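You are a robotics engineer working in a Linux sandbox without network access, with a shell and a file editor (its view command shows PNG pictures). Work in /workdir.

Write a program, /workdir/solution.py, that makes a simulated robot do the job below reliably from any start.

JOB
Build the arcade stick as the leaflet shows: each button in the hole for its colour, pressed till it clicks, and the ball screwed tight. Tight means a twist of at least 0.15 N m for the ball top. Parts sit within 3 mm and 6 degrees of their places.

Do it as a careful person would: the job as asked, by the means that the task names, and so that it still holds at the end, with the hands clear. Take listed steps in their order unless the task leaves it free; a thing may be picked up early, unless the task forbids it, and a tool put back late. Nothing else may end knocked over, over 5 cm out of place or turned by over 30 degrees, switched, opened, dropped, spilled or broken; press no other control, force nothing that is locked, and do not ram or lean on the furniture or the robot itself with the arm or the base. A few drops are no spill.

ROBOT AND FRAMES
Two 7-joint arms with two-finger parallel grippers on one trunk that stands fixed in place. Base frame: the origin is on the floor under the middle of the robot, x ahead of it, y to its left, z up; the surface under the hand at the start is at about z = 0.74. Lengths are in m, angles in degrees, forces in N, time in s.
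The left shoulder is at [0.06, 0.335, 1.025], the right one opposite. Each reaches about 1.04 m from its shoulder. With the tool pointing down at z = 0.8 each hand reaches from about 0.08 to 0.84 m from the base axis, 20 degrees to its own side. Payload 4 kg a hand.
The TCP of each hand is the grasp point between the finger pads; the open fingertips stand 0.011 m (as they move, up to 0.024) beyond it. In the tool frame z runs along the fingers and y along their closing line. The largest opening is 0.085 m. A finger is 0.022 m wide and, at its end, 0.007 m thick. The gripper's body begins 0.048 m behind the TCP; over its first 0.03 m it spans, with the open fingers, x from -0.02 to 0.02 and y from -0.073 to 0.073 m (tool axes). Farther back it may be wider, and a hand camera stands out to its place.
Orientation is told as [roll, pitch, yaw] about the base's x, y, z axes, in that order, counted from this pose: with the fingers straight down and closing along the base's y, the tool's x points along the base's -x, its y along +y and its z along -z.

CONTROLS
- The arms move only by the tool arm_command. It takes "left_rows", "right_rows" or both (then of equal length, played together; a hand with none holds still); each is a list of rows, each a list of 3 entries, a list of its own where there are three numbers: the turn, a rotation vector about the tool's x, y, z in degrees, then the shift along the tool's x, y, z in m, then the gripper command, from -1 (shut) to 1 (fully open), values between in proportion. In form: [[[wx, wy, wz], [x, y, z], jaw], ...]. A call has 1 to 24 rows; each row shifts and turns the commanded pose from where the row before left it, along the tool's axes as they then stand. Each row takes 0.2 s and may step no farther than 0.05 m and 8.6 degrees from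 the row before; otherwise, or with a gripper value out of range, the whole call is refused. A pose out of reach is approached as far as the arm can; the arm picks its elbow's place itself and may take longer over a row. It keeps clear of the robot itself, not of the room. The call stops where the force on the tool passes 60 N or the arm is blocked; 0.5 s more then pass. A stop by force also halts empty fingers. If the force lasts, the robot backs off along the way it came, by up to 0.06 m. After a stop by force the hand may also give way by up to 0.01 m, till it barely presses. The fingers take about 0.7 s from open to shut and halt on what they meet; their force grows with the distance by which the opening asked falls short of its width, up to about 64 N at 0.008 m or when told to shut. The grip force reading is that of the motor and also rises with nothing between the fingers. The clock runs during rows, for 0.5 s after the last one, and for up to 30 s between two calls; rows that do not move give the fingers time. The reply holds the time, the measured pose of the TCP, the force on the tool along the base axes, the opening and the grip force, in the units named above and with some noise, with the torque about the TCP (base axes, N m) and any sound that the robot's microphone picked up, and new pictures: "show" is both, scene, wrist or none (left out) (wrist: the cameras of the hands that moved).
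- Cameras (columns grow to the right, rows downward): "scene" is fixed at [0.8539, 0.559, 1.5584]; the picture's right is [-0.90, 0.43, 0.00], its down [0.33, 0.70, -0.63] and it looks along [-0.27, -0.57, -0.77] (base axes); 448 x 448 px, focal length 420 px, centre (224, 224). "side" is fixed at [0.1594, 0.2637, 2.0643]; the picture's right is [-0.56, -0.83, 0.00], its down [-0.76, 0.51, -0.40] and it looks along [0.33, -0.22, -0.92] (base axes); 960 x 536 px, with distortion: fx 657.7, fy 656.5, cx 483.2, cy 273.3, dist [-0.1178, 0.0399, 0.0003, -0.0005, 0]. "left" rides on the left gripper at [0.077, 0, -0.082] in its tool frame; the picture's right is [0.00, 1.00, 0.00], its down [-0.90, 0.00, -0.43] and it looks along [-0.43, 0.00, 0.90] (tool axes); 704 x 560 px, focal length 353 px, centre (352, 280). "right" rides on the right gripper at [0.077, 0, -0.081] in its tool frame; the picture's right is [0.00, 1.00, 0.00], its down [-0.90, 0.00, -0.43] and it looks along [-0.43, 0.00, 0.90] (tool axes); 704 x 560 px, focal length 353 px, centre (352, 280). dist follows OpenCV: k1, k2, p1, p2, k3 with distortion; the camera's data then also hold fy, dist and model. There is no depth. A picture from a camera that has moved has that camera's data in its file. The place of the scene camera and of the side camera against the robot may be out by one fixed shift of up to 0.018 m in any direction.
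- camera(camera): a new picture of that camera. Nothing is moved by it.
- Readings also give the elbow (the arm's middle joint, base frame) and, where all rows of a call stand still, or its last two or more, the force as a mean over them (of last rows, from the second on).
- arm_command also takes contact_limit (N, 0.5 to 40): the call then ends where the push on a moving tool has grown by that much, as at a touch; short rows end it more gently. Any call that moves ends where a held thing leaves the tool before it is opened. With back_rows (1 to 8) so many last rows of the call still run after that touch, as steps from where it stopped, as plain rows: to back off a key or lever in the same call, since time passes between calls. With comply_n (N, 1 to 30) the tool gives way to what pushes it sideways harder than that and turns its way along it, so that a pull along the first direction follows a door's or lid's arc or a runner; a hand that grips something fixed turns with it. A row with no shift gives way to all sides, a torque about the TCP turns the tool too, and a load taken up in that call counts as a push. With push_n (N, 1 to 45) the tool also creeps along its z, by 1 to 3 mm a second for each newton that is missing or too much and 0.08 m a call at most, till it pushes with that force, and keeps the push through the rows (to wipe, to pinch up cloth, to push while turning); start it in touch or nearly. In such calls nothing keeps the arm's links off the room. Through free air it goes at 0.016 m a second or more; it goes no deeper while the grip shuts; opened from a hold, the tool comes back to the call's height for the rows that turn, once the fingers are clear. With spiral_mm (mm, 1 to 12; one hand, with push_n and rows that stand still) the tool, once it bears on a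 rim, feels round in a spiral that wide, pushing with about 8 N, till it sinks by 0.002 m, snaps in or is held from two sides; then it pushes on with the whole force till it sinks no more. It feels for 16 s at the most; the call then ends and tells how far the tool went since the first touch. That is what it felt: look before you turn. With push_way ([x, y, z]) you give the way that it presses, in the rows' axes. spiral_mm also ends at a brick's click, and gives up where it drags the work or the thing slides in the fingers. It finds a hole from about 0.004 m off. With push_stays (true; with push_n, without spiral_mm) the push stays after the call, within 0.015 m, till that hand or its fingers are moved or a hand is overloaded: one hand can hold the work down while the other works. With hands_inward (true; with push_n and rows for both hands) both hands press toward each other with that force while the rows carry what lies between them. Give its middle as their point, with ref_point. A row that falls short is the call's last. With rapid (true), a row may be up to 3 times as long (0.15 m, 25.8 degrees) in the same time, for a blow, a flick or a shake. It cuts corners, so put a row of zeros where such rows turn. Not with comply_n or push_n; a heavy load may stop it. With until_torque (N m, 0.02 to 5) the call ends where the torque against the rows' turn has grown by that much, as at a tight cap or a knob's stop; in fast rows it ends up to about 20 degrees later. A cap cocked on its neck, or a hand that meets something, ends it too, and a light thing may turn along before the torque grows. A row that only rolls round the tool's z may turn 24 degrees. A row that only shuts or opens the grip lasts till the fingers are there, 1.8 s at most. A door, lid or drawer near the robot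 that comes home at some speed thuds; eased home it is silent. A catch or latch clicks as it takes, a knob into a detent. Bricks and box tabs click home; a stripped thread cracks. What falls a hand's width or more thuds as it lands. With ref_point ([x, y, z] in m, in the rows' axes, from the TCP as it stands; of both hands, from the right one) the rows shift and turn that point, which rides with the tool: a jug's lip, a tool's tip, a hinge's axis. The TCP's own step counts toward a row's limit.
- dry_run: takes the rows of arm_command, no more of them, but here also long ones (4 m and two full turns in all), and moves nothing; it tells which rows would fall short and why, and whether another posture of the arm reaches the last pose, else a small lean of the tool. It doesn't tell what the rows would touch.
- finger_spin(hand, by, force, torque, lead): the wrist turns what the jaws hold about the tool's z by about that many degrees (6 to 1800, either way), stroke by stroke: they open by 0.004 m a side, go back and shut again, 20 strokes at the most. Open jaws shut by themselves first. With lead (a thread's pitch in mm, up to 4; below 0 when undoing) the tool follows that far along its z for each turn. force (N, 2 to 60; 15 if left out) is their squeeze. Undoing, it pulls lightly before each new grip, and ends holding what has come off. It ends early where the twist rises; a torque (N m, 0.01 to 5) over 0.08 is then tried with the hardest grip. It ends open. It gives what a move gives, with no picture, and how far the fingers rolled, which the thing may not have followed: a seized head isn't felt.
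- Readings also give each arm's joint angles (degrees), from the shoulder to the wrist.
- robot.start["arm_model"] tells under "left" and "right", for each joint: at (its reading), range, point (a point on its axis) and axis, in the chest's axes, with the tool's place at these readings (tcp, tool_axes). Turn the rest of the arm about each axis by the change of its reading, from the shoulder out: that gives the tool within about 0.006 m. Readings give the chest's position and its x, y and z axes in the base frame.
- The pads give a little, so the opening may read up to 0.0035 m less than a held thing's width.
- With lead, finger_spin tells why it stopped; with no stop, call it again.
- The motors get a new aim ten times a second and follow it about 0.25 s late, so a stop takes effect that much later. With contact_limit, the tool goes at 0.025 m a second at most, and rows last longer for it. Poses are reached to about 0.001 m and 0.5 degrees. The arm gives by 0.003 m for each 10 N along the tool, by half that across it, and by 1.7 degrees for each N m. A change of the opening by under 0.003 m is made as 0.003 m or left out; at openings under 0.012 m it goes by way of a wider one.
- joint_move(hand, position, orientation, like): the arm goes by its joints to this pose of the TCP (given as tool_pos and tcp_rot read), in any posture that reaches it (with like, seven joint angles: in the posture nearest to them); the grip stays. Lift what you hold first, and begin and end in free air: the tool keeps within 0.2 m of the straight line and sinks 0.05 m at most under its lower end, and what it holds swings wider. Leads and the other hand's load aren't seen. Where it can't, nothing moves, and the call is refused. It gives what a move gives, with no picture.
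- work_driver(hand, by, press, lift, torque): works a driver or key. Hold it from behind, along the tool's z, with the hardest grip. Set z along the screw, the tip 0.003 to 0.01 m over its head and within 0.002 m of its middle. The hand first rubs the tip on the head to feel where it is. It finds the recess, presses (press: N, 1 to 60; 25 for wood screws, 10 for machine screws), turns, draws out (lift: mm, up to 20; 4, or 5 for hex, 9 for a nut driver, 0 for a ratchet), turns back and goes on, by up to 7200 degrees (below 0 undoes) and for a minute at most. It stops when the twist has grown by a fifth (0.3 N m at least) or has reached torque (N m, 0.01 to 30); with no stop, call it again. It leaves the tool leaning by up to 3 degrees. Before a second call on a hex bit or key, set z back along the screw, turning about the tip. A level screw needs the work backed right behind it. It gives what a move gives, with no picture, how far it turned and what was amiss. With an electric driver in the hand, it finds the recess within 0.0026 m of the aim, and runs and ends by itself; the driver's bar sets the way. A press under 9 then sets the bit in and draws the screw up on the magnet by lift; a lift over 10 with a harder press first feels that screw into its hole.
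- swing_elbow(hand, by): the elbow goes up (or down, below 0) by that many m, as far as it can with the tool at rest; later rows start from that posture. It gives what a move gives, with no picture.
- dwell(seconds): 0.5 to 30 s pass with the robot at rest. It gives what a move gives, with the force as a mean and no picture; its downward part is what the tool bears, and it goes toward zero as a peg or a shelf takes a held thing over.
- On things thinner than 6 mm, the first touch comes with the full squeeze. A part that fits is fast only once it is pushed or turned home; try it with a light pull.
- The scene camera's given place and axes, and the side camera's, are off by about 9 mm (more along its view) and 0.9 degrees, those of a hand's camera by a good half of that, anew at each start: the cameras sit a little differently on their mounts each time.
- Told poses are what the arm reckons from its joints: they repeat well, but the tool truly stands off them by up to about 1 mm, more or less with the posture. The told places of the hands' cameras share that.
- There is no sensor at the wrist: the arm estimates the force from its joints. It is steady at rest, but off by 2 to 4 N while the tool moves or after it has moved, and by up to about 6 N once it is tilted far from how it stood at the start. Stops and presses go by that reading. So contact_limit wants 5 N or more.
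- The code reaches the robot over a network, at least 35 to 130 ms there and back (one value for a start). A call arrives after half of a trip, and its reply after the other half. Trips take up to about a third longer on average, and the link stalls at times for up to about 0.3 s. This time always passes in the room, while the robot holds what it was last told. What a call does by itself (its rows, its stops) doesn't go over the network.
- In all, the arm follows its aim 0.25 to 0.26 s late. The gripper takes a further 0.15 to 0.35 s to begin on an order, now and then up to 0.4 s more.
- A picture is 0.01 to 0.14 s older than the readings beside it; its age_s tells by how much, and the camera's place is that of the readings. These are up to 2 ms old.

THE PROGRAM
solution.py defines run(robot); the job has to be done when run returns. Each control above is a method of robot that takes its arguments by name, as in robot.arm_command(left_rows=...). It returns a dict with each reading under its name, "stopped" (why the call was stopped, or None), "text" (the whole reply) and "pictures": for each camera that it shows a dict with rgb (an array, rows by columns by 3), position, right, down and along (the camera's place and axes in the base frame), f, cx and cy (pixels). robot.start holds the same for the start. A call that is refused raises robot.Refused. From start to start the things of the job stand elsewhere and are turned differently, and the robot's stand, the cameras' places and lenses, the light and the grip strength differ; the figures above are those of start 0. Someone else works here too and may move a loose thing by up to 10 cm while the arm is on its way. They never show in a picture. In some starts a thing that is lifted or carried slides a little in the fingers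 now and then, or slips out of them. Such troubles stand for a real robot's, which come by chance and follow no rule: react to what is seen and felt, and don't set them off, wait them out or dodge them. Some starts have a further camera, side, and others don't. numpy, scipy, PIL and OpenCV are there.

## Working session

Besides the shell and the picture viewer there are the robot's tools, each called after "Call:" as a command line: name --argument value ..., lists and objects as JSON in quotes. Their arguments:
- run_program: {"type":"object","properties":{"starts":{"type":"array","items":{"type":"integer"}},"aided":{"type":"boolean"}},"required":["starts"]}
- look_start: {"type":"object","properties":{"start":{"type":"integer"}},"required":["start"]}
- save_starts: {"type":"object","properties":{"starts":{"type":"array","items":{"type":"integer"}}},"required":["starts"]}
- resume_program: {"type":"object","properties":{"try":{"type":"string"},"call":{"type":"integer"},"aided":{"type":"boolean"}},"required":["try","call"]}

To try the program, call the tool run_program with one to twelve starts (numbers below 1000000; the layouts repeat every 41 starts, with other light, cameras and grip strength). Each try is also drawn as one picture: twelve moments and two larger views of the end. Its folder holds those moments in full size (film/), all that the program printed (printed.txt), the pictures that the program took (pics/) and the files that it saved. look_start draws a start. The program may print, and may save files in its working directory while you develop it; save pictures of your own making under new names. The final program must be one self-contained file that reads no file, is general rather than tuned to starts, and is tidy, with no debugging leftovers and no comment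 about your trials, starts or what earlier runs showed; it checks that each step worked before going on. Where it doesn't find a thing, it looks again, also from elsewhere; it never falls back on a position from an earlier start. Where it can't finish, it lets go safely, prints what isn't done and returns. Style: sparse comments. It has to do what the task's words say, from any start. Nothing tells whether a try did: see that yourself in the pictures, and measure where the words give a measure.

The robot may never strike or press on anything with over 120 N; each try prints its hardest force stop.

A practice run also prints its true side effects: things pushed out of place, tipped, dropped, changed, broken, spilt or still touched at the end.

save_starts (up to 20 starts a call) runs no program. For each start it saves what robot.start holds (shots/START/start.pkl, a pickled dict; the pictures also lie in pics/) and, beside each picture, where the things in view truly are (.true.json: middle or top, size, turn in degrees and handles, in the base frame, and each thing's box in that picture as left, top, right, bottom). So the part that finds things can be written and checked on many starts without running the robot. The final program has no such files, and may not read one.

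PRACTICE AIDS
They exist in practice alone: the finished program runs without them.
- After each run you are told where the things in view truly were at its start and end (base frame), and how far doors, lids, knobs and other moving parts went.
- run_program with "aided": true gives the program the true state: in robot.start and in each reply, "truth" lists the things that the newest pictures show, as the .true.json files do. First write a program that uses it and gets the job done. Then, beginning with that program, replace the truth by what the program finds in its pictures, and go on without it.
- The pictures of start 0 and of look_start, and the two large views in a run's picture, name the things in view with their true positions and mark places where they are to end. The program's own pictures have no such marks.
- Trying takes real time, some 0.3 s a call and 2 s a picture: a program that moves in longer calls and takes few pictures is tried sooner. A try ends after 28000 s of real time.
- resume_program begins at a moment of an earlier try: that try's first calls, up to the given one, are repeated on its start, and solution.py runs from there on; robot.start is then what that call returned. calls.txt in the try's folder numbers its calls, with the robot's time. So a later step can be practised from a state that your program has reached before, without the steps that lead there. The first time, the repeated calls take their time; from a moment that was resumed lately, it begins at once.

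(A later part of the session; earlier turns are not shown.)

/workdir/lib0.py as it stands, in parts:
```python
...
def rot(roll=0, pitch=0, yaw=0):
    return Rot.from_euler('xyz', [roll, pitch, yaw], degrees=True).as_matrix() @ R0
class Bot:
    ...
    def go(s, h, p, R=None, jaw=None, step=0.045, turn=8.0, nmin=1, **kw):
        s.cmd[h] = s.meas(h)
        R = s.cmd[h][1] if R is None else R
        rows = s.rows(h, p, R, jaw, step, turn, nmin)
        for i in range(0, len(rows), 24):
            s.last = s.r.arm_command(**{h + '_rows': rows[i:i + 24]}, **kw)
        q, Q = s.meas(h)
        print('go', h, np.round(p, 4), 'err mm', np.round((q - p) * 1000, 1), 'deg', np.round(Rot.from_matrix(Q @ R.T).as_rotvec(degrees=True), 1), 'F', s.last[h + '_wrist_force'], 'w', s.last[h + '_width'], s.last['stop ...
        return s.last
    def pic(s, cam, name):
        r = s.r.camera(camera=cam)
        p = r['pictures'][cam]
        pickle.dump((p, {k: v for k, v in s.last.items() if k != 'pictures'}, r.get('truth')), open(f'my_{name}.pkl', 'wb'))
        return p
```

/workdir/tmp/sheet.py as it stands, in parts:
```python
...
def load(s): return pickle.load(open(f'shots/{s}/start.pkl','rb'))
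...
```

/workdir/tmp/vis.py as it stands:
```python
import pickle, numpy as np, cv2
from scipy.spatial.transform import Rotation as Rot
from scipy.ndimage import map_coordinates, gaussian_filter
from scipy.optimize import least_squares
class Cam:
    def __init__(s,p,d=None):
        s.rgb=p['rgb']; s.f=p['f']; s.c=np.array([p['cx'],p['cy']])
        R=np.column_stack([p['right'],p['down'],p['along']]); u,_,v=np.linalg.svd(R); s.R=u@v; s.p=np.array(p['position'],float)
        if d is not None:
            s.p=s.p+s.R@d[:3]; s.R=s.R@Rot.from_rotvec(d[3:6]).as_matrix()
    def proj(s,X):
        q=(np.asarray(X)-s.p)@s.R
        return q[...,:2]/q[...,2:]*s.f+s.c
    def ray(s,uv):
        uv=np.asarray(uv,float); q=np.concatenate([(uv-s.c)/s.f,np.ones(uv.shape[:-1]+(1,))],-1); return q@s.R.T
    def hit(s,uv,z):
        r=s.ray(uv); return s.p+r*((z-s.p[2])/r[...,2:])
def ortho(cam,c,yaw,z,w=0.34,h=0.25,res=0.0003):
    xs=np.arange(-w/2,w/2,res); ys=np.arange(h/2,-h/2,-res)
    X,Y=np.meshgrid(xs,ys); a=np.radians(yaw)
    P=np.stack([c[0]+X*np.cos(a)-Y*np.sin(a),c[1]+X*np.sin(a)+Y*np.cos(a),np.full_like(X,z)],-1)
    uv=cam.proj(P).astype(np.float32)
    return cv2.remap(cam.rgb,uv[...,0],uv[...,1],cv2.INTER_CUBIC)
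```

```bash
cd /workdir
python3 -c "
import cv2, numpy as np
def crop(n,x0,y0,x1,y1,s):
    im=cv2.rotate(cv2.imread('runs/003_start0/pics/%s.png'%n),cv2.ROTATE_180)
    im=(255*(im/255.)**0.7).astype(np.uint8)
    return cv2.resize(im[y0:y1,x0:x1],None,fx=s,fy=s,interpolation=cv2.INTER_CUBIC)
a=crop('022_right',100,120,380,310,5); b=crop('017_left',200,160,580,320,3.68)
cv2.imwrite('tmp/a.png',np.vstack([a[:,:1398],b[:,:1398]]))
"
```

```text
(no output)
```

View /workdir/tmp/a.png

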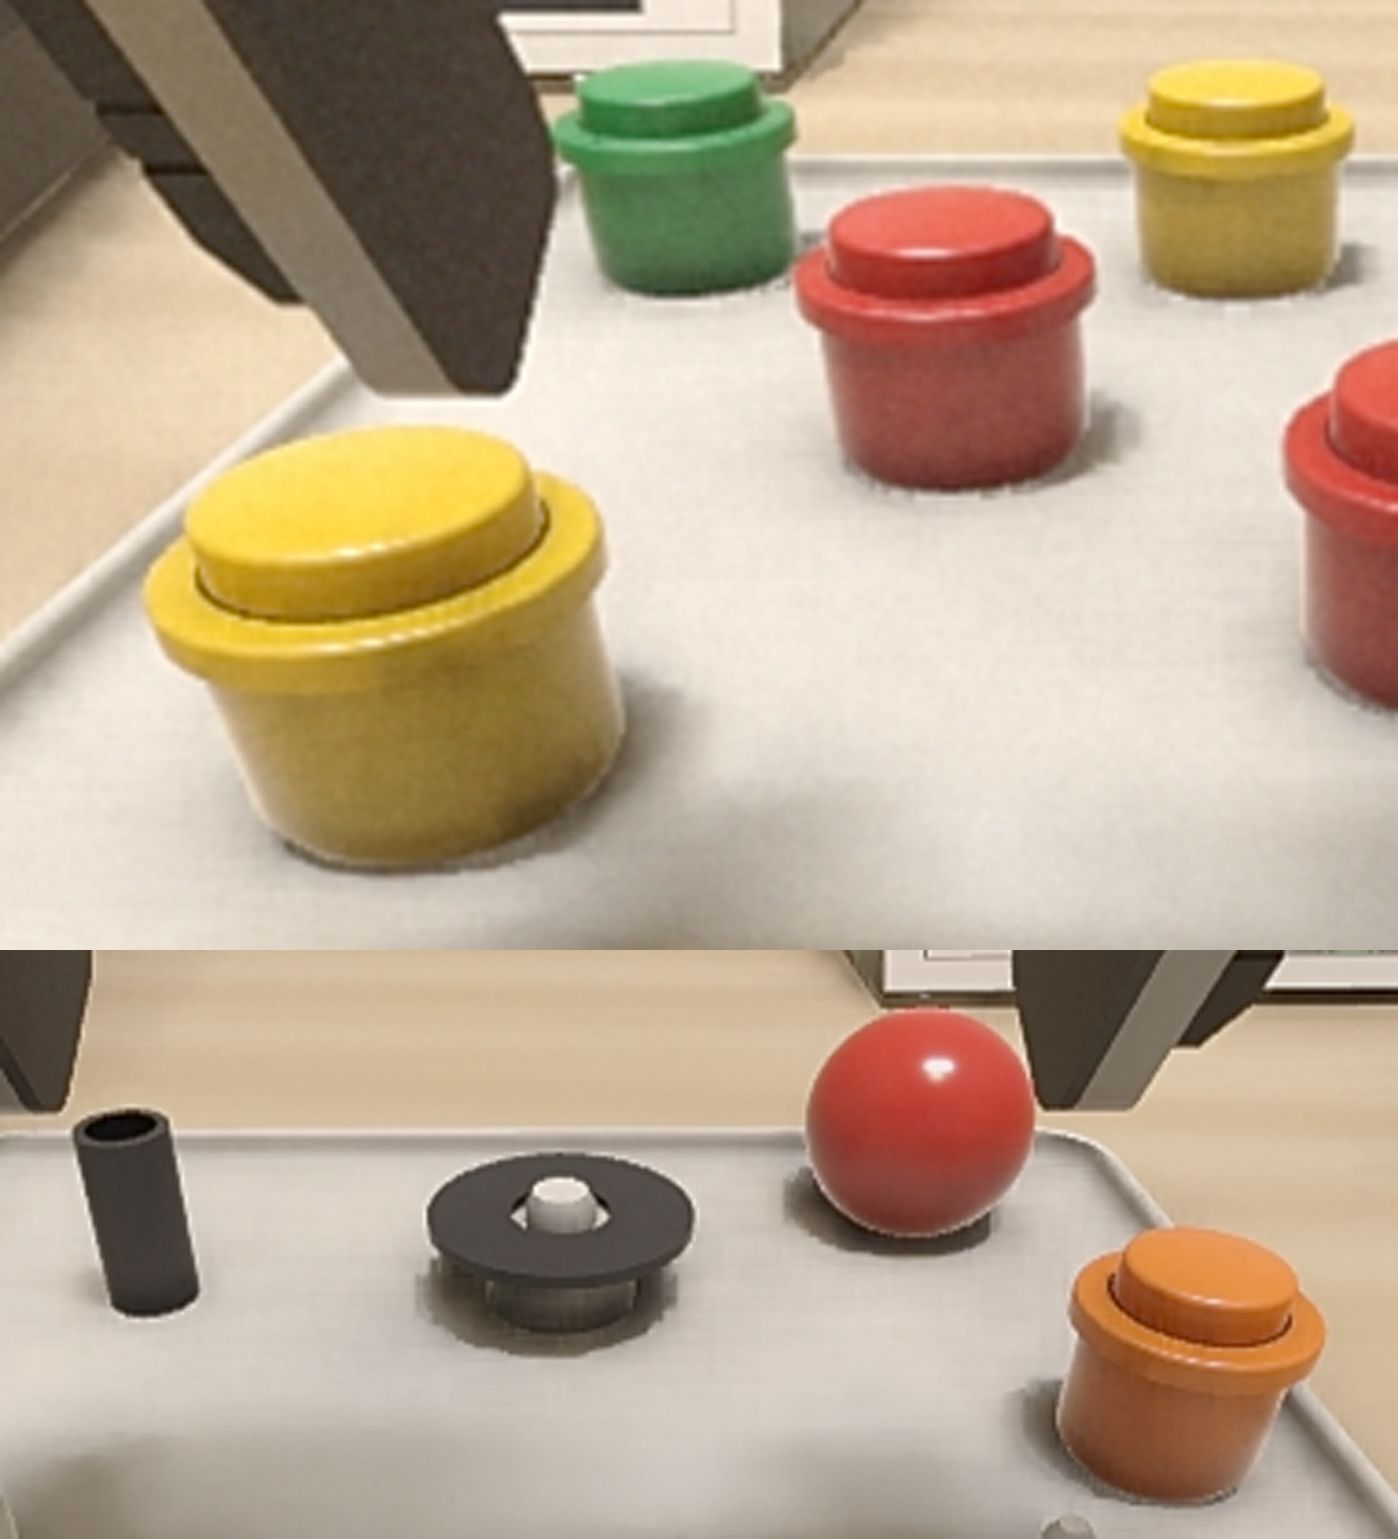

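```bash
cd /workdir; cat >> lib0.py <<'EOF'
def tip(w):
    s = -0.099 + w / 2 / 0.0571
    return 0.011 + 0.0571 * (math.sqrt(1 - s * s) - 0.764)
def jaw(w): return float(np.clip(w / 0.085 * 2 - 1, -1, 1))
HOLES = np.array([(0,0),(33,14),(69,14),(105,8),(-4,-39),(29,-25),(65,-25),(101,-31),(-114,70),(-74,70),(-84,-16)])*1e-3+[-0.004,0.004]
def hole(c, j):
    a = math.radians(c[2]); q = HOLES[j]
    return np.array([c[0] + q[0] * math.cos(a) - q[1] * math.sin(a), c[1] + q[0] * math.sin(a) + q[1] * math.cos(a)])
def still(b, h, n=2, jw=None, **kw):
    if jw is not None: b.jaw[h] = jw
    b.last = b.r.arm_command(**{h + '_rows': [[[0,0,0],[0,0,0],b.jaw[h]]] * n}, **kw)
    return b.last
def brief(b, h, tag=''):
    r = b.last
    extra = [l for l in r['text'].split('\n') if not l.startswith(('clock', 'left', 'right', 'chest', 'truth'))]
    print(tag, 't', r['clock'], r[h + '_tool_pos'], r[h + '_tcp_rot'], 'F', r[h + '_wrist_force'], 'T', r[h + '_wrist_torque'], 'w', r[h + '_width'], 'g', r[h + '_gripper_force'], 'elb', r[h + '_elbow'], extra)
def near(T, name, p):
    c = [t for t in T if t['name'] == name]
    return min(c, key=lambda t: np.linalg.norm(np.array(t['centre'][:2]) - p[:2])) if c else None
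EOF
cat lib0.py > solution.py; cat >> solution.py <<'EOF'
def run(robot):
    b = Bot(robot); h = 'right'
    c = (0.6025, 0.032, 15.42)
    b.go('left', [0.5, 0.33, 1.0], rot())
    b.go(h, [0.56, -0.2, 0.9], rot()); still(b, h); b.pic(h, 'open')
    still(b, h, 4, -1.0); b.pic(h, 'shut'); brief(b, h)
    q = hole(c, 0) + [-0.035, 0.03]
    b.go(h, [*q, 0.88], rot())
    b.go(h, [*q, 0.83], rot()); still(b, h, 3); brief(b, h)
    b.go(h, [*q, 0.81], rot(), step=0.002, contact_limit=6); brief(b, h, 'touch'); still(b, h, 3); brief(b, h)
    b.go(h, [*q, 0.88], rot())
    for k, (src, j, off) in enumerate((((0.55, -0.175), 1, (0, 0)), ((0.618, -0.209), 3, (0.001, 0)), ((0.681, -0.162), 2, (0, 0.002)), ((0.607, -0.298), 0, (-0.003, 0)))):
        b.go(h, [*src, 0.88], rot(), jaw(0.05))
        T = robot.camera(camera=h)['truth']
        src = near(T, 'arcade button', np.array(src))['centre'][:2]
        zt = 0.744 + 0.0155 + tip(0.033)
        b.go(h, [*src, zt + 0.03], rot()); still(b, h); b.pic(h, f'pre{k}')
        b.go(h, [*src, zt], rot(), step=0.01)
        still(b, h, 1, jaw(0.029)); brief(b, h, 'grip')
        b.go(h, [*src, 0.88], rot()); still(b, h); b.pic(h, f'held{k}'); brief(b, h, 'lift')
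        q = hole(c, j) + off
        b.go(h, [*q, 0.88], rot())
        z0 = zt + 0.795 - 0.744
        b.go(h, [*q, z0 + 0.01], rot()); still(b, h); b.pic(h, f'over{k}'); brief(b, h, 'over')
        print(near(robot.camera(camera=h)['truth'], 'arcade button', q))
        b.go(h, [*q, z0 - 0.007], rot(), step=0.002, contact_limit=6); brief(b, h, 'in'); still(b, h, 3); brief(b, h); b.pic(h, f'in{k}')
        print(near(robot.camera(camera=h)['truth'], 'arcade button', q))
        if k == 3:
            still(b, h, 3, push_n=8, spiral_mm=4); brief(b, h, 'spiral')
        still(b, h, 1, jaw(0.042))
        b.go(h, [*q, z0 + 0.02], rot()); b.pic(h, f'rel{k}')
        print(near(robot.camera(camera=h)['truth'], 'arcade button', q))
        still(b, h, 1, -1.0)
        q = hole(c, j)
        b.go(h, [*q, 0.795 + 0.0242 + 0.022], rot())
        for lim in (6, 8, 8, 8, 8):
            b.go(h, [*q, 0.795 + 0.0242 - 0.01], rot(), step=0.002, contact_limit=lim); brief(b, h, 'press'); still(b, h, 3); brief(b, h)
        b.go(h, [*q, 0.88], rot())
        print(near(robot.camera(camera=h)['truth'], 'arcade button', q))
EOF
```

```text
(no output)
```

Call:
run_program --starts '[0]' --aided true

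```text
start 0: the program ran to its end; ended at 171 s after 163 calls; force stops 0; side effects: none; picture: runs/005_start0/film.png
truly, at the start (base frame, m): arcade stick middle [0.602, 0.032, 0.785], turned 15.0 degrees; shaft sleeve middle [0.657, 0.409, 0.757], turned 90.0 degrees; dust washer middle [0.657, 0.349, 0.757], turned 90.0 degrees; arcade button middle [0.607, -0.298, 0.758], turned -103.0 degrees; arcade button middle [0.55, -0.175, 0.758], turned 90.0 degrees; arcade button middle [0.681, -0.162, 0.758], turned -158.0 degrees; arcade button middle [0.55, -0.24, 0.758], turned 90.0 degrees; arcade button middle [0.55, -0.305, 0.758], turned 90.0 degrees; arcade button middle [0.618, -0.209, 0.758], turned -133.0 degrees; arcade button middle [0.683, -0.313, 0.758], turned -15.0 degrees; arcade button middle [0.68, -0.24, 0.758], turned 90.0 degrees; small arcade button middle [0.577, 0.412, 0.758], turned 90.0 degrees; small arcade button middle [0.619, 0.276, 0.758], turned 9.0 degrees; ball top middle [0.682, 0.293, 0.76], turned 7.0 degrees; lever parts tray middle [0.617, 0.354, 0.75], turned -90.0 degrees; bottom letter boxes door middle [0.547, -0.556, 1.07], turned to 0.0 degrees (shut 0.0, open 105.0)
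truly, at the end (base frame, m): arcade stick middle [0.602, 0.032, 0.785], turned 15.0 degrees; shaft sleeve middle [0.657, 0.409, 0.757], turned 90.0 degrees; dust washer middle [0.657, 0.349, 0.757], turned 90.0 degrees; arcade button middle [0.599, 0.036, 0.8], turned -99.0 degrees; arcade button middle [0.626, 0.057, 0.792], turned 98.0 degrees; arcade button middle [0.661, 0.066, 0.792], turned -138.0 degrees; arcade button middle [0.55, -0.24, 0.758], turned 90.0 degrees; arcade button middle [0.55, -0.305, 0.758], turned 90.0 degrees; arcade button middle [0.688, 0.045, 0.809], turned -133.0 degrees; arcade button middle [0.683, -0.313, 0.758], turned -15.0 degrees; arcade button middle [0.68, -0.24, 0.758], turned 90.0 degrees; small arcade button middle [0.577, 0.412, 0.758], turned 90.0 degrees; small arcade button middle [0.619, 0.276, 0.758], turned 9.0 degrees; ball top middle [0.682, 0.293, 0.76], turned 7.0 degrees; lever parts tray middle [0.617, 0.354, 0.75], turned -90.0 degrees; arcade stick leaflet middle [0.893, 0.065, 0.873], turned -89.0 degrees
truly, parts that move: bottom letter boxes door turns from 0 (shut) to 105 (open) degrees: 0 at the start, 0 to 0 on the way, 0 at the end
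 [-2.1, 0.6, -0.5] T [-0.03, -0.26, -0.24] w 0.0 g 50.2 elb [0.3841, -0.1743, 1.2438] []
go right [0.5976 0.0348 0.8092] err mm [ 0.4 -0.1 32.6] deg [-0.2  0.1  0.1] F [-2.1, 1.4, 1.2] w 0.0 stopped in row 5 (right hand): the force on the tool changed by as much as was asked; the commanded pose now lies on the row's line, as far along as the tool got t 164.3
press t 164.3 [0.598, 0.0347, 0.8418] [-0.2, 0.1, 0.1] F [-2.1, 1.4, 1.2] T [-0.12, -0.3, 0.0] w 0.0 g 51.5 elb [0.3841, -0.1743, 1.2438] ["stopped in row 5 (right hand): the force on the tool changed by as much as was asked; the commanded pose now lies on the row's line, as far along as the tool got"]
 t 165.4 [0.598, 0.0347, 0.8417] [-0.2, 0.1, 0.1] F [-1.9, 1.7, 0.0] T [-0.11, -0.32, 0.0] w 0.0 g 54.4 elb [0.3841, -0.1743, 1.2438] []
go right [0.5976 0.0348 0.8092] err mm [ 0.5  0.2 32.6] deg [-0.2  0.1  0.1] F [-1.7, 1.2, -1.0] w 0.0 stopped in row 4 (right hand): the force on the tool changed by as much as was asked; the commanded pose now lies on the row's line, as far along as the tool got t 166.8
press t 166.8 [0.5981, 0.035, 0.8418] [-0.2, 0.1, 0.1] F [-1.7, 1.2, -1.0] T [-0.17, -0.11, -0.04] w 0.0 g 53.9 elb [0.3841, -0.1743, 1.2438] ["stopped in row 4 (right hand): the force on the tool changed by as much as was asked; the commanded pose now lies on the row's line, as far along as the tool got"]
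 t 168.0 [0.5982, 0.0349, 0.8418] [-0.2, 0.1, 0.1] F [-1.4, 1.1, -1.2] T [-0.19, -0.09, -0.05] w 0.0 g 50.1 elb [0.3841, -0.1743, 1.2438] []
go right [0.5976 0.0348 0.8092] err mm [ 0.5  0.1 32.6] deg [-0.1 -0.1 -0.3] F [-1.2, 0.1, 0.2] w 0.0 stopped in row 4 (right hand): the force on the tool changed by as much as was asked; the commanded pose now lies on the row's line, as far along as the tool got t 169.4
press t 169.4 [0.5981, 0.0349, 0.8418] [-0.1, -0.1, -0.3] F [-1.2, 0.1, 0.2] T [0.11, -0.18, 0.03] w 0.0 g 54.1 elb [0.383, -0.175, 1.245] ["stopped in row 4 (right hand): the force on the tool changed by as much as was asked; the commanded pose now lies on the row's line, as far along as the tool got"]
 t 170.6 [0.5981, 0.0349, 0.8418] [-0.1, -0.1, -0.3] F [-1.2, 0.1, -0.4] T [0.11, -0.17, 0.04] w 0.0 g 53.3 elb [0.383, -0.175, 1.245] []
go right [0.5976 0.0348 0.88  ] err mm [-0.2 -0.4 -0.6] deg [-0.   0.1  0.2] F [-0.3, -0.4, -0.9] w 0.0 None t 171.3
{'name': 'arcade button', 'centre': [0.599, 0.036, 0.8], 'size': [0.033, 0.033, 0.027], 'yaw': -99.0, 'tilt': 33, 'foot_top_z': [0.777, 0.824]}
```

```bash
cd /workdir; grep -v '^go' runs/005_start0/printed.txt | sed -e 's/stopped in row \([0-9]*\) (right hand): the force on the tool changed by as much as was asked; the commanded pose now lies on the row.s line, as far along as the tool got/STOP\1/; s/ elb \[[^]]*\]//; s/ T \[[^]]*\]//; s/.name.: .arcade button., //; s/.size.: \[[^]]*\], //' | cut -c1-220 | head -85 | grep -v '^ t.*g 5'
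```

```text
touch t 13.5 [0.5627, 0.0652, 0.8195] [0.0, -0.1, -0.1] F [-1.8, 1.6, -0.2] w 0.0 g 52.4 ["STOP10"]
grip t 23.6 [0.5504, -0.1753, 0.7829] [-0.2, 0.2, 0.1] F [-1.2, 0.4, -0.5] w 0.0329 g 18.7 []
lift t 25.9 [0.5497, -0.175, 0.8798] [0.0, -0.2, 0.1] F [-1.9, -0.2, -1.7] w 0.0329 g 18.2 []
over t 30.4 [0.6256, 0.0572, 0.8437] [0.3, 0.2, -0.4] F [0.3, 1.1, -1.1] w 0.0329 g 18.2 []
{'centre': [0.625, 0.058, 0.818], 'yaw': 90.0, 'tilt': 0, 'foot_top_z': [0.804, 0.832]}
in t 32.9 [0.6259, 0.0572, 0.8266] [-0.2, 0.4, 0.1] F [0.0, 1.2, -0.8] w 0.0329 g 18.4 []
 t 34.0 [0.626, 0.0572, 0.8265] [-0.2, 0.4, 0.1] F [-0.3, 1.0, -1.0] w 0.0329 g 18.1 []
{'centre': [0.625, 0.058, 0.801], 'yaw': 90.0, 'tilt': 0, 'foot_top_z': [0.787, 0.815]}
{'centre': [0.626, 0.057, 0.792], 'yaw': 96.0, 'tilt': 0, 'foot_top_z': [0.778, 0.806]}
press t 41.1 [0.6262, 0.0577, 0.8301] [0.0, 0.0, -0.3] F [1.4, 0.8, 0.6] w 0.0 g 47.1 ["STOP10"]
 t 42.3 [0.6261, 0.0578, 0.8301] [0.0, 0.0, -0.3] F [1.3, 0.9, 0.1] w 0.0 g 46.5 []
press t 44.0 [0.6262, 0.0576, 0.8301] [0.0, 0.0, -0.3] F [0.7, 0.4, -0.4] w 0.0 g 54.3 ["STOP6"]
 t 45.1 [0.6262, 0.0576, 0.8301] [0.0, 0.0, -0.3] F [0.6, 0.5, -0.8] w 0.0 g 46.5 []
press t 46.6 [0.6263, 0.0576, 0.8301] [0.0, -0.2, 0.0] F [1.2, 1.7, 0.1] w 0.0 g 47.1 ["STOP5"]
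press t 49.4 [0.6262, 0.0572, 0.8301] [0.2, -0.5, -0.1] F [0.9, 1.7, 0.1] w 0.0 g 47.2 ["STOP5"]
 t 50.5 [0.6262, 0.0573, 0.8301] [-0.1, 0.1, -0.1] F [0.3, 0.9, -1.2] w 0.0 g 46.8 []
press t 52.0 [0.6264, 0.0574, 0.8301] [-0.1, 0.1, -0.1] F [-0.1, 0.3, -1.3] w 0.0 g 53.9 ["STOP5"]
{'centre': [0.626, 0.057, 0.792], 'yaw': 96.0, 'tilt': 0, 'foot_top_z': [0.778, 0.806]}
grip t 62.9 [0.6178, -0.2095, 0.7828] [0.1, 0.4, 0.1] F [-1.9, 1.3, 0.1] w 0.0329 g 18.0 []
lift t 65.0 [0.6176, -0.2088, 0.88] [0.2, -0.2, 0.0] F [-1.4, 2.5, -0.9] w 0.0324 g 18.5 []
over t 69.0 [0.6841, 0.0316, 0.8728] [0.0, -0.7, -0.1] F [-0.8, 0.8, -0.1] w 0.0324 g 18.7 []
{'centre': [0.685, 0.032, 0.847], 'yaw': -133.0, 'tilt': 1, 'foot_top_z': [0.833, 0.861]}
in t 73.2 [0.6852, 0.0448, 0.8538] [0.5, -1.2, -0.1] F [-1.6, 0.7, -1.1] w 0.0324 g 18.5 []
 t 74.4 [0.6852, 0.045, 0.854] [0.5, -1.2, -0.1] F [-1.6, 0.6, -1.1] w 0.0324 g 18.4 []
{'centre': [0.686, 0.046, 0.829], 'yaw': -133.0, 'tilt': 2, 'foot_top_z': [0.814, 0.843]}
{'centre': [0.686, 0.045, 0.809], 'yaw': -134.0, 'tilt': 0, 'foot_top_z': [0.795, 0.822]}
press t 81.9 [0.686, 0.0521, 0.8468] [0.6, -1.8, -0.1] F [-1.7, -0.9, -1.9] w 0.0 g 46.5 ["STOP2"]
 t 83.1 [0.6861, 0.0522, 0.8468] [0.6, -1.8, -0.2] F [-1.7, -0.9, -1.9] w 0.0 g 46.0 []
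press t 84.6 [0.6855, 0.0519, 0.8468] [0.6, -1.8, -0.1] F [-1.9, -0.4, 0.2] w 0.0 g 46.6 ["STOP5"]
 t 85.8 [0.6857, 0.0519, 0.8468] [0.6, -1.8, -0.2] F [-1.5, 0.1, 0.0] w 0.0 g 47.1 []
press t 87.1 [0.6849, 0.052, 0.8469] [0.6, -1.7, -0.1] F [-1.4, -0.2, -1.4] w 0.0 g 46.3 ["STOP4"]
 t 88.2 [0.6853, 0.0521, 0.8469] [0.6, -1.8, -0.2] F [-1.4, 0.0, -1.7] w 0.0 g 46.6 []
press t 89.8 [0.6859, 0.053, 0.8469] [0.7, -2.0, -0.2] F [-0.6, 0.8, 1.1] w 0.0 g 46.3 ["STOP5"]
 t 91.2 [0.6854, 0.0522, 0.8467] [0.6, -2.0, -0.2] F [-1.3, 1.6, 1.3] w 0.0 g 46.1 []
press t 92.5 [0.6846, 0.0518, 0.8465] [0.4, -1.7, -0.2] F [-1.0, -0.1, 1.0] w 0.0 g 46.4 ["STOP3"]
 t 93.8 [0.6847, 0.0519, 0.8465] [0.5, -1.8, -0.3] F [-0.7, 0.1, 1.8] w 0.0 g 46.4 []
{'centre': [0.687, 0.046, 0.809], 'yaw': -134.0, 'tilt': 0, 'foot_top_z': [0.795, 0.822]}
grip t 102.0 [0.6812, -0.1621, 0.7829] [0.1, 0.1, 0.0] F [-0.8, -0.4, -0.4] w 0.0329 g 18.5 []
lift t 104.1 [0.681, -0.1613, 0.8797] [0.1, 0.1, 0.0] F [-0.8, 1.4, -1.8] w 0.0329 g 17.8 []
over t 108.2 [0.6616, 0.0695, 0.845] [-0.2, 0.2, 0.0] F [-2.3, 1.2, 0.1] w 0.0329 g 18.2 []
{'centre': [0.661, 0.07, 0.82], 'yaw': -158.0, 'tilt': 0, 'foot_top_z': [0.806, 0.834]}
in t 110.3 [0.661, 0.0694, 0.8402] [-0.2, -0.1, 0.0] F [-0.7, 1.2, 1.4] w 0.0329 g 18.1 ["STOP7"]
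 t 111.4 [0.661, 0.0696, 0.8402] [-0.2, -0.1, 0.0] F [-0.7, 1.2, 1.1] w 0.0329 g 18.1 []
{'centre': [0.661, 0.07, 0.815], 'yaw': -158.0, 'tilt': 0, 'foot_top_z': [0.801, 0.829]}
{'centre': [0.658, 0.068, 0.801], 'yaw': -139.0, 'tilt': 31, 'foot_top_z': [0.778, 0.825]}
press t 118.5 [0.6614, 0.0671, 0.83] [0.1, 0.2, 0.1] F [-2.3, 1.6, -1.3] w 0.0 g 47.9 ["STOP8"]
 t 119.6 [0.6602, 0.0677, 0.8301] [0.1, 0.2, 0.1] F [-2.1, 1.5, -1.4] w 0.0 g 47.8 []
press t 121.2 [0.6605, 0.0675, 0.8301] [0.3, -0.2, 0.1] F [-2.0, 1.0, -1.0] w 0.0 g 47.3 ["STOP5"]
 t 122.3 [0.6605, 0.0676, 0.8301] [0.3, -0.2, 0.1] F [-2.0, 1.1, -1.6] w 0.0 g 48.0 []
press t 123.7 [0.6607, 0.0673, 0.8301] [-0.1, -0.1, 0.1] F [-2.3, 1.3, -0.3] w 0.0 g 47.4 ["STOP4"]
 t 124.9 [0.661, 0.0675, 0.8301] [-0.1, -0.1, 0.1] F [-2.2, 1.3, -0.7] w 0.0 g 47.9 []
press t 126.5 [0.6607, 0.0674, 0.8301] [0.0, -0.4, 0.1] F [-2.1, 1.4, -0.3] w 0.0 g 47.6 ["STOP5"]
 t 127.6 [0.6608, 0.0675, 0.8301] [0.1, -0.4, 0.1] F [-2.1, 1.6, -0.3] w 0.0 g 47.3 []
press t 129.2 [0.6609, 0.0672, 0.8301] [-0.1, 0.2, 0.1] F [-2.0, 0.9, -0.8] w 0.0 g 47.5 ["STOP5"]
 t 130.4 [0.6611, 0.0674, 0.8301] [-0.1, 0.1, 0.1] F [-1.6, 0.9, -1.0] w 0.0 g 48.2 []
{'centre': [0.661, 0.066, 0.792], 'yaw': -138.0, 'tilt': 0, 'foot_top_z': [0.778, 0.806]}
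grip t 139.0 [0.6072, -0.2978, 0.7826] [0.1, 0.0, 0.2] F [-1.0, 0.5, 0.2] w 0.0329 g 16.9 []
lift t 141.1 [0.6067, -0.2976, 0.8801] [0.1, 0.0, 0.2] F [-1.3, 2.5, -0.2] w 0.0329 g 16.7 []
over t 145.2 [0.5947, 0.0351, 0.8443] [0.3, -0.2, 0.2] F [-0.3, -0.4, -0.7] w 0.0329 g 16.9 []
{'centre': [0.594, 0.036, 0.819], 'yaw': -103.0, 'tilt': 0, 'foot_top_z': [0.805, 0.833]}
in t 147.8 [0.5949, 0.0357, 0.8328] [-0.2, 0.1, 0.2] F [-0.4, 0.4, 0.2] w 0.0329 g 16.5 ["STOP9"]
 t 148.9 [0.5945, 0.0347, 0.8329] [-0.2, 0.0, 0.2] F [-1.0, 0.7, 0.6] w 0.0329 g 16.5 []
{'centre': [0.593, 0.035, 0.808], 'yaw': -103.0, 'tilt': 4, 'foot_top_z': [0.793, 0.823]}
spiral t 152.9 [0.6018, 0.035, 0.824] [0.0, -0.6, 0.1] F [-1.5, 0.3, 0.6] w 0.0329 g 15.9 ['the right tool went since the first touch: [0.0065, 0.0003, -0.0083]', 'stopped in row 3 (right hand): it sank and bears again, 
{'centre': [0.599, 0.036, 0.8], 'yaw': -99.0, 'tilt': 33, 'foot_top_z': [0.777, 0.824]}
press t 159.0 [0.5976, 0.0347, 0.8417] [0.1, 0.0, 0.1] F [-0.9, 0.4, 0.0] w 0.0 g 53.3 ["STOP4"]
press t 161.6 [0.5982, 0.0352, 0.8417] [0.2, -0.1, 0.1] F [-1.1, 0.1, -0.3] w 0.0 g 53.9 ["STOP5"]
press t 164.3 [0.598, 0.0347, 0.8418] [-0.2, 0.1, 0.1] F [-2.1, 1.4, 1.2] w 0.0 g 51.5 ["STOP5"]
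press t 166.8 [0.5981, 0.035, 0.8418] [-0.2, 0.1, 0.1] F [-1.7, 1.2, -1.0] w 0.0 g 53.9 ["STOP4"]
press t 169.4 [0.5981, 0.0349, 0.8418] [-0.1, -0.1, -0.3] F [-1.2, 0.1, 0.2] w 0.0 g 54.1 ["STOP4"]
{'centre': [0.599, 0.036, 0.8], 'yaw': -99.0, 'tilt': 33, 'foot_top_z': [0.777, 0.824]}
```

```bash
cd /workdir
cat > tmp/mont.py <<'EOF'
import sys, pickle, cv2, numpy as np
run=sys.argv[1]; nc=int(sys.argv[2]); box=list(map(int,sys.argv[3].split(','))); s=float(sys.argv[4]); ims=[]
for n in sys.argv[5:]:
    if n[0].isdigit():
        import glob
        im=cv2.imread(glob.glob(f'runs/{run}/pics/{int(n):03d}_*.png')[0])
    else: im=pickle.load(open(f'runs/{run}/my_{n}.pkl','rb'))[0]['rgb'][:,:,::-1]
    im=cv2.rotate(im[box[1]:box[3],box[0]:box[2]],cv2.ROTATE_180); im=(255*(im/255.)**0.8).astype(np.uint8)
    im=cv2.resize(im,None,fx=s,fy=s,interpolation=cv2.INTER_CUBIC); cv2.putText(im,n,(5,20),0,0.6,(0,255,255),2); ims.append(im)
while len(ims)%nc: ims.append(np.zeros_like(ims[0]))
cv2.imwrite('tmp/a.png',np.vstack([np.hstack(ims[i:i+nc]) for i in range(0,len(ims),nc)]))
EOF
python3 tmp/mont.py 005_start0 3 160,200,544,500 1.35 open shut pre0 held0 over0 in0 rel0 in3 rel3
```

```text
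(no output)
```

View /workdir/tmp/a.png

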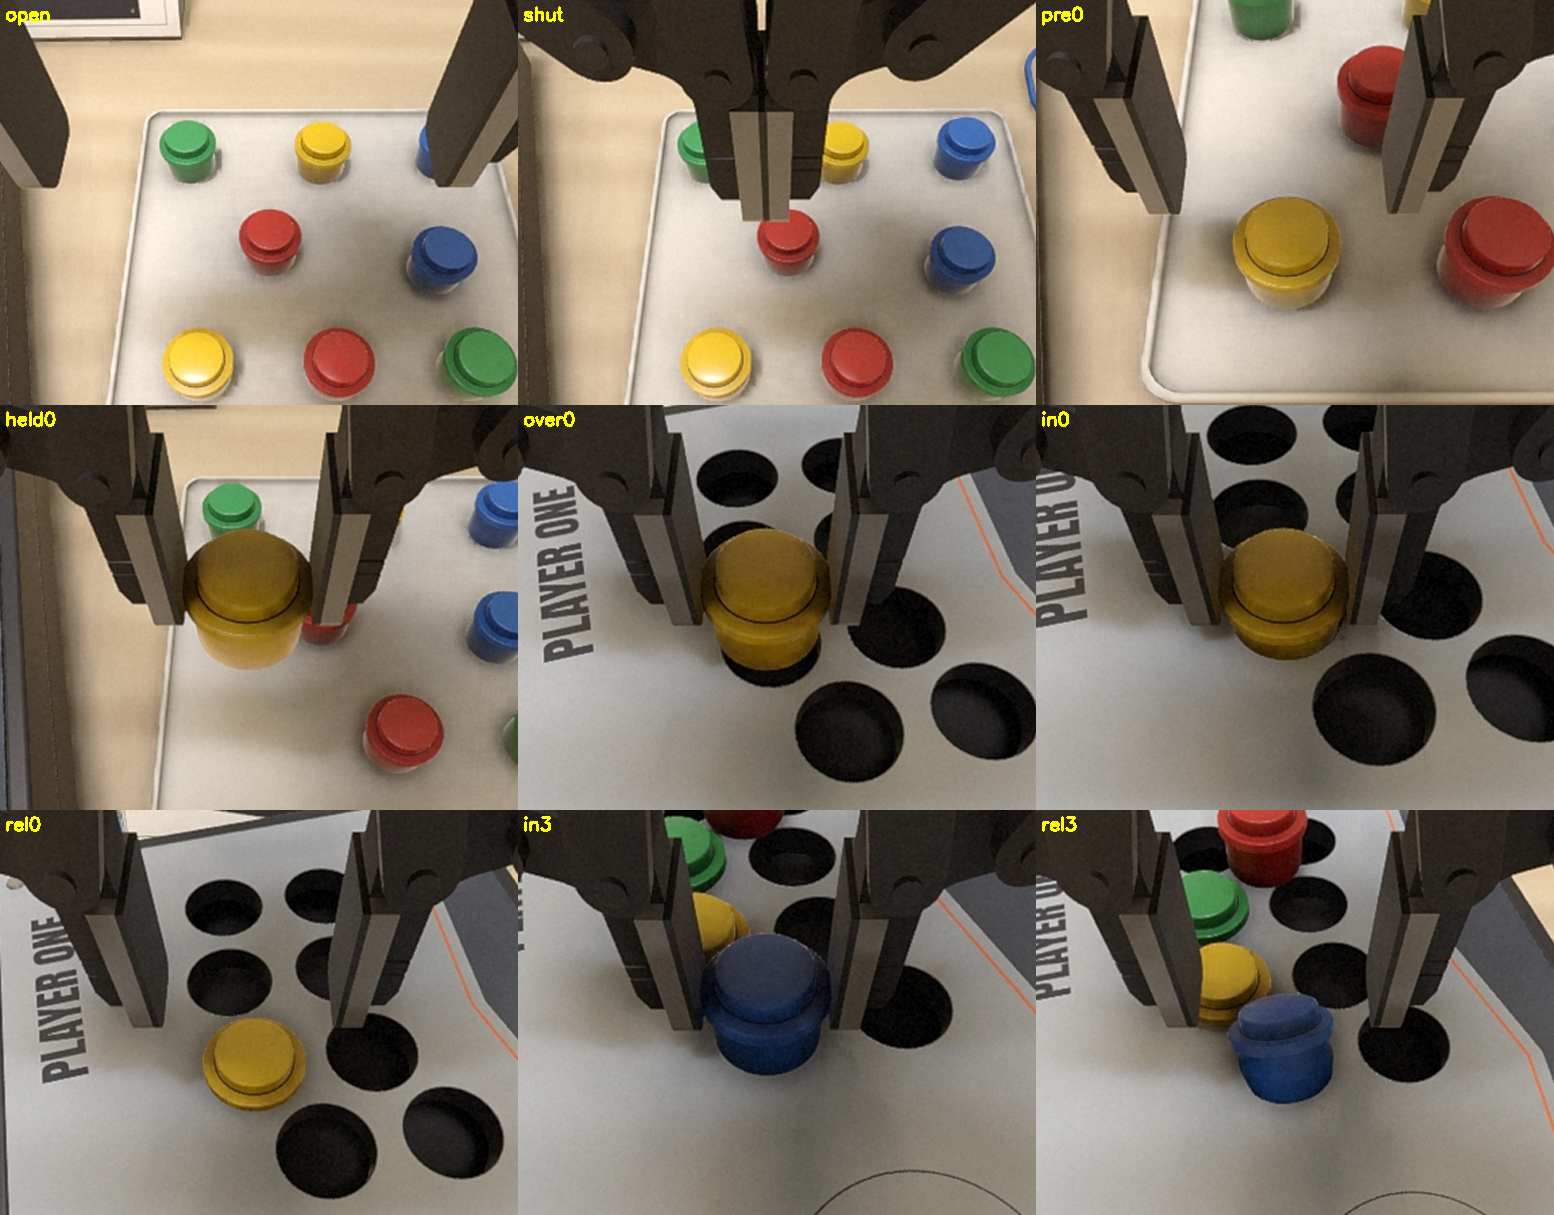

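```bash
cd /workdir; python3 - <<'EOF'
s=open('lib0.py').read()
s=s.replace("        print('go', h,","        if np.linalg.norm(q - p) > 0.003 and not kw: print('go', h,")
s=s.replace("    print(tag, 't', r['clock'], r[h + '_tool_pos'], r[h + '_tcp_rot'], 'F', r[h + '_wrist_force'], 'T', r[h + '_wrist_torque'], 'w', r[h + '_width'], 'g', r[h + '_gripper_force'], 'elb', r[h + '_elbow'], extra)",
"    print(tag, r[h + '_tool_pos'], r[h + '_tcp_rot'], 'F', r[h + '_wrist_force'], 'Tz', r[h + '_wrist_torque'][2], 'w', r[h + '_width'], 'g', r[h + '_gripper_force'], [e[:170].replace('hand): the force on the tool changed by as much as was asked; the commanded pose now lies on the row\\'s line, as far along as the tool got','') for e in extra])")
s+='''
def tr(b, h, name, p):
    t = near(b.r.camera(camera=h)['truth'], name, np.array(p))
    if t: print('   truth', name, t['centre'], 'yaw', t['yaw'], 'tilt', t['tilt'], t['foot_top_z'])
    return t
'''
open('lib0.py','w').write(s)
EOF
cat lib0.py > solution.py; cat >> solution.py <<'EOF'
def run(robot):
    b = Bot(robot); h = 'right'
    c = (0.6025, 0.032, 15.42)
    b.go('left', [0.5, 0.33, 1.0], rot())
    for k, (src, j, off) in enumerate((((0.55, -0.175), 1, (0, 0)), ((0.618, -0.209), 4, (0.001, 0)), ((0.681, -0.162), 5, (0, 0.001)))):
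        b.go(h, [*src, 0.87], rot(), jaw(0.05))
        src = tr(b, h, 'arcade button', src)['centre'][:2]
        zt = 0.744 + 0.0155 + tip(0.033)
        b.go(h, [*src, zt + 0.03], rot())
        b.go(h, [*src, zt], rot(), step=0.01)
        still(b, h, 1, jaw(0.029))
        b.go(h, [*src, 0.865], rot())
        q = hole(c, j) + off
        b.go(h, [*q, 0.865], rot())
        z0 = zt + 0.795 - 0.744
        b.go(h, [*q, z0 + 0.01], rot()); still(b, h)
        b.go(h, [*q, z0 - 0.006], rot(), step=0.002, contact_limit=6); brief(b, h, 'in'); tr(b, h, 'arcade button', q)
        still(b, h, 1, jaw(0.042))
        b.go(h, [*q, z0 + 0.02], rot()); tr(b, h, 'arcade button', q)
        still(b, h, 1, -1.0)
        q = hole(c, j)
        b.go(h, [*q, 0.795 + 0.0242 + 0.015], rot())
        if k != 1:
            for lim in (10, 15, 20, 25, 30, 40):
                b.go(h, [*q, 0.795 + 0.0242 - 0.015], rot(), step=0.002, contact_limit=lim); brief(b, h, f'press{lim}')
        else:
            for n in (10, 20, 30, 40):
                still(b, h, 8, push_n=n); brief(b, h, f'push{n}')
        b.go(h, [*q, 0.865], rot()); tr(b, h, 'arcade button', q); b.pic(h, f'done{k}')
    b.go(h, [0.56, -0.2, 0.9], rot()); brief(b, h)
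    h = 'left'; q = hole(c, 10)
    b.go(h, [q[0] - 0.01, q[1] + 0.1, 0.92], rot())
    b.go(h, [q[0] - 0.01, q[1], 0.87], rot(0, -30, 0)); still(b, h); b.pic(h, 'shaft0')
    b.go(h, [q[0] + 0.02, q[1], 0.845], rot(0, -35, 0)); still(b, h); b.pic(h, 'shaft1')
    b.go(h, [q[0], q[1], 0.90], rot())
    for name, src, w, grip in (('shaft sleeve', (0.657, 0.409), 0.013, 0.012), ('dust washer', (0.657, 0.349), 0.038, 0.0095), ('ball top', (0.682, 0.293), 0.035, 0.008)):
        b.go(h, [*src, 0.90], rot(), jaw(w + 0.016))
        t = tr(b, h, name, src); src = t['centre'][:2]
        zt = 0.744 + grip + tip(w)
        b.go(h, [*src, zt + 0.03], rot()); still(b, h); b.pic(h, 'pre_' + name[:4])
        b.go(h, [*src, zt], rot(), step=0.01)
        still(b, h, 1, jaw(w - 0.004)); brief(b, h, 'grip')
        b.go(h, [*src, 0.90], rot()); still(b, h); b.pic(h, 'held_' + name[:4]); brief(b, h, 'held')
        b.go(h, [*q, 0.90], rot())
        z0 = zt + 0.831 - t['foot_top_z'][0]
        b.go(h, [*q, z0 + 0.006], rot()); still(b, h); b.pic(h, 'over_' + name[:4]); tr(b, h, name, q)
        b.go(h, [*q, 0.795 + tip(w)], rot(), step=0.002, contact_limit=5); brief(b, h, 'in'); b.pic(h, 'in_' + name[:4]); tr(b, h, name, q)
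        if name == 'ball top':
            for i in range(3):
                b.last = robot.finger_spin(hand=h, by=720, force=20, torque=0.2, lead=1.0); brief(b, h, 'spin'); print(b.last['text'].split('\n')[-1][:300] if 0 else ''); tr(b, h, name, q)
        else:
            still(b, h, 1, jaw(w + 0.008))
        b.go(h, [*q, 0.90], rot()); tr(b, h, name, q); b.pic(h, 'rel_' + name[:4])
EOF
```

```text
(no output)
```

Call:
run_program --starts '[0]' --aided true

```text
start 0: the program ran to its end; ended at 323 s after 156 calls; force stops 0; side effects: none; picture: runs/006_start0/film.png
truly, at the start (base frame, m): arcade stick middle [0.602, 0.032, 0.785], turned 15.0 degrees; shaft sleeve middle [0.657, 0.409, 0.757], turned 90.0 degrees; dust washer middle [0.657, 0.349, 0.757], turned 90.0 degrees; arcade button middle [0.607, -0.298, 0.758], turned -103.0 degrees; arcade button middle [0.55, -0.175, 0.758], turned 90.0 degrees; arcade button middle [0.681, -0.162, 0.758], turned -158.0 degrees; arcade button middle [0.55, -0.24, 0.758], turned 90.0 degrees; arcade button middle [0.55, -0.305, 0.758], turned 90.0 degrees; arcade button middle [0.618, -0.209, 0.758], turned -133.0 degrees; arcade button middle [0.683, -0.313, 0.758], turned -15.0 degrees; arcade button middle [0.68, -0.24, 0.758], turned 90.0 degrees; small arcade button middle [0.577, 0.412, 0.758], turned 90.0 degrees; small arcade button middle [0.619, 0.276, 0.758], turned 9.0 degrees; ball top middle [0.682, 0.293, 0.76], turned 7.0 degrees; lever parts tray middle [0.617, 0.354, 0.75], turned -90.0 degrees; bottom letter boxes door middle [0.547, -0.556, 1.07], turned to 0.0 degrees (shut 0.0, open 105.0)
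truly, at the end (base frame, m): arcade stick middle [0.602, 0.032, 0.785], turned 15.0 degrees; shaft sleeve middle [0.521, -0.001, 0.808], turned 89.0 degrees; dust washer middle [0.522, -0.001, 0.796], turned 75.0 degrees; arcade button middle [0.607, -0.298, 0.758], turned -103.0 degrees; arcade button middle [0.626, 0.057, 0.791], turned 91.0 degrees; arcade button middle [0.633, 0.019, 0.8], turned 163.0 degrees; arcade button middle [0.55, -0.24, 0.758], turned 90.0 degrees; arcade button middle [0.55, -0.305, 0.758], turned 90.0 degrees; arcade button middle [0.604, -0.003, 0.791], turned -139.0 degrees; arcade button middle [0.683, -0.313, 0.758], turned -15.0 degrees; arcade button middle [0.68, -0.24, 0.758], turned 90.0 degrees; small arcade button middle [0.577, 0.412, 0.758], turned 90.0 degrees; small arcade button middle [0.619, 0.276, 0.758], turned 9.0 degrees; ball top middle [0.52, -0.001, 0.838], turned -50.0 degrees; button tray middle [0.615, -0.24, 0.744], turned -90.0 degrees; network plug middle [0.566, -0.388, 0.746], turned 90.0 degrees
truly, parts that move: bottom letter boxes door turns from 0 (shut) to 105 (open) degrees: 0 at the start, 0 to 0 on the way, 0 at the end
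9006] [0.0, 0.4, 0.1] F [-1.8, 0.2, -0.8] Tz -0.14 w 0.0 g 45.9 []
   truth shaft sleeve [0.657, 0.409, 0.757] yaw 90.0 tilt 0 [0.744, 0.771]
grip [0.6568, 0.4085, 0.7807] [-0.1, 0.0, 0.1] F [-0.1, 0.1, -0.1] Tz 0.02 w 0.0127 g 21.7 []
held [0.6573, 0.4082, 0.8993] [0.1, 0.1, 0.0] F [-0.5, 0.1, 0.5] Tz 0.05 w 0.0127 g 21.8 []
   truth shaft sleeve [0.521, -0.003, 0.85] yaw 90.0 tilt 0 [0.837, 0.864]
in [0.5201, -0.003, 0.8587] [-0.4, 0.0, 0.0] F [-1.0, 1.2, 0.6] Tz 0.09 w 0.0127 g 22.1 ['stopped in row 3 (left ']
   truth shaft sleeve [0.52, -0.003, 0.835] yaw 90.0 tilt 0 [0.822, 0.849]
   truth shaft sleeve [0.52, -0.001, 0.808] yaw 89.0 tilt 0 [0.795, 0.822]
   truth dust washer [0.657, 0.349, 0.757] yaw 90.0 tilt 0 [0.756, 0.758]
grip [0.6575, 0.3489, 0.7757] [0.2, 0.1, 0.0] F [0.2, 0.0, 1.2] Tz 0.04 w 0.0379 g 18.6 []
held [0.6569, 0.3496, 0.8995] [0.2, 0.1, 0.0] F [-0.2, -0.7, 0.7] Tz 0.02 w 0.0379 g 18.6 []
   truth dust washer [0.52, -0.002, 0.839] yaw 90.0 tilt 1 [0.838, 0.84]
in [0.5209, -0.0022, 0.8412] [-0.1, 0.2, 0.0] F [-1.0, 0.2, 1.2] Tz -0.03 w 0.0379 g 19.0 ['stopped in row 11 (left ']
   truth dust washer [0.52, -0.002, 0.823] yaw 90.0 tilt 0 [0.821, 0.824]
   truth dust washer [0.52, -0.002, 0.819] yaw 91.0 tilt 28 [0.806, 0.832]
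   truth ball top [0.682, 0.293, 0.76] yaw 7.0 tilt 0 [0.744, 0.777]
grip [0.6823, 0.2936, 0.7753] [0.1, 0.2, 0.1] F [-0.9, 0.2, 1.2] Tz 0.03 w 0.0343 g 18.4 []
held [0.6809, 0.2929, 0.8999] [-0.1, -0.1, 0.1] F [-0.1, 0.5, 0.2] Tz 0.07 w 0.0343 g 17.8 []
   truth ball top [0.521, -0.003, 0.854] yaw 7.0 tilt 0 [0.837, 0.87]
in [0.5212, -0.0033, 0.8621] [0.0, 0.0, -0.3] F [0.7, -0.2, 3.2] Tz 0.12 w 0.0343 g 17.6 []
   truth ball top [0.521, -0.003, 0.847] yaw 7.0 tilt 0 [0.831, 0.864]
spin [0.5206, -0.0015, 0.861] [1.0, 0.7, 0.0] F [-0.3, 0.1, -0.2] Tz 0.01 w 0.0492 g 0.1 ['fingers rolled: 720.0', 'strokes: 5']

   truth ball top [0.52, -0.001, 0.84] yaw 10.0 tilt 0 [0.824, 0.857]
spin [0.5189, -0.0012, 0.8603] [0.6, 0.6, 0.1] F [-0.1, 0.7, -0.2] Tz 0.11 w 0.0499 g 0.1 ['fingers rolled: 720.0', 'strokes: 5']

   truth ball top [0.52, -0.001, 0.838] yaw 13.0 tilt 0 [0.822, 0.855]
spin [0.5204, -0.0016, 0.861] [0.1, -0.6, 119.1] F [-0.5, -0.1, -0.2] Tz -0.07 w 0.0496 g 0.1 ['fingers rolled: 50.0', 'strokes: 3', 'stopped: the twist at the wrist rose to the torque asked for']

   truth ball top [0.52, -0.001, 0.838] yaw -50.0 tilt 0 [0.822, 0.855]
   truth ball top [0.52, -0.001, 0.838] yaw -50.0 tilt 0 [0.822, 0.855]
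```

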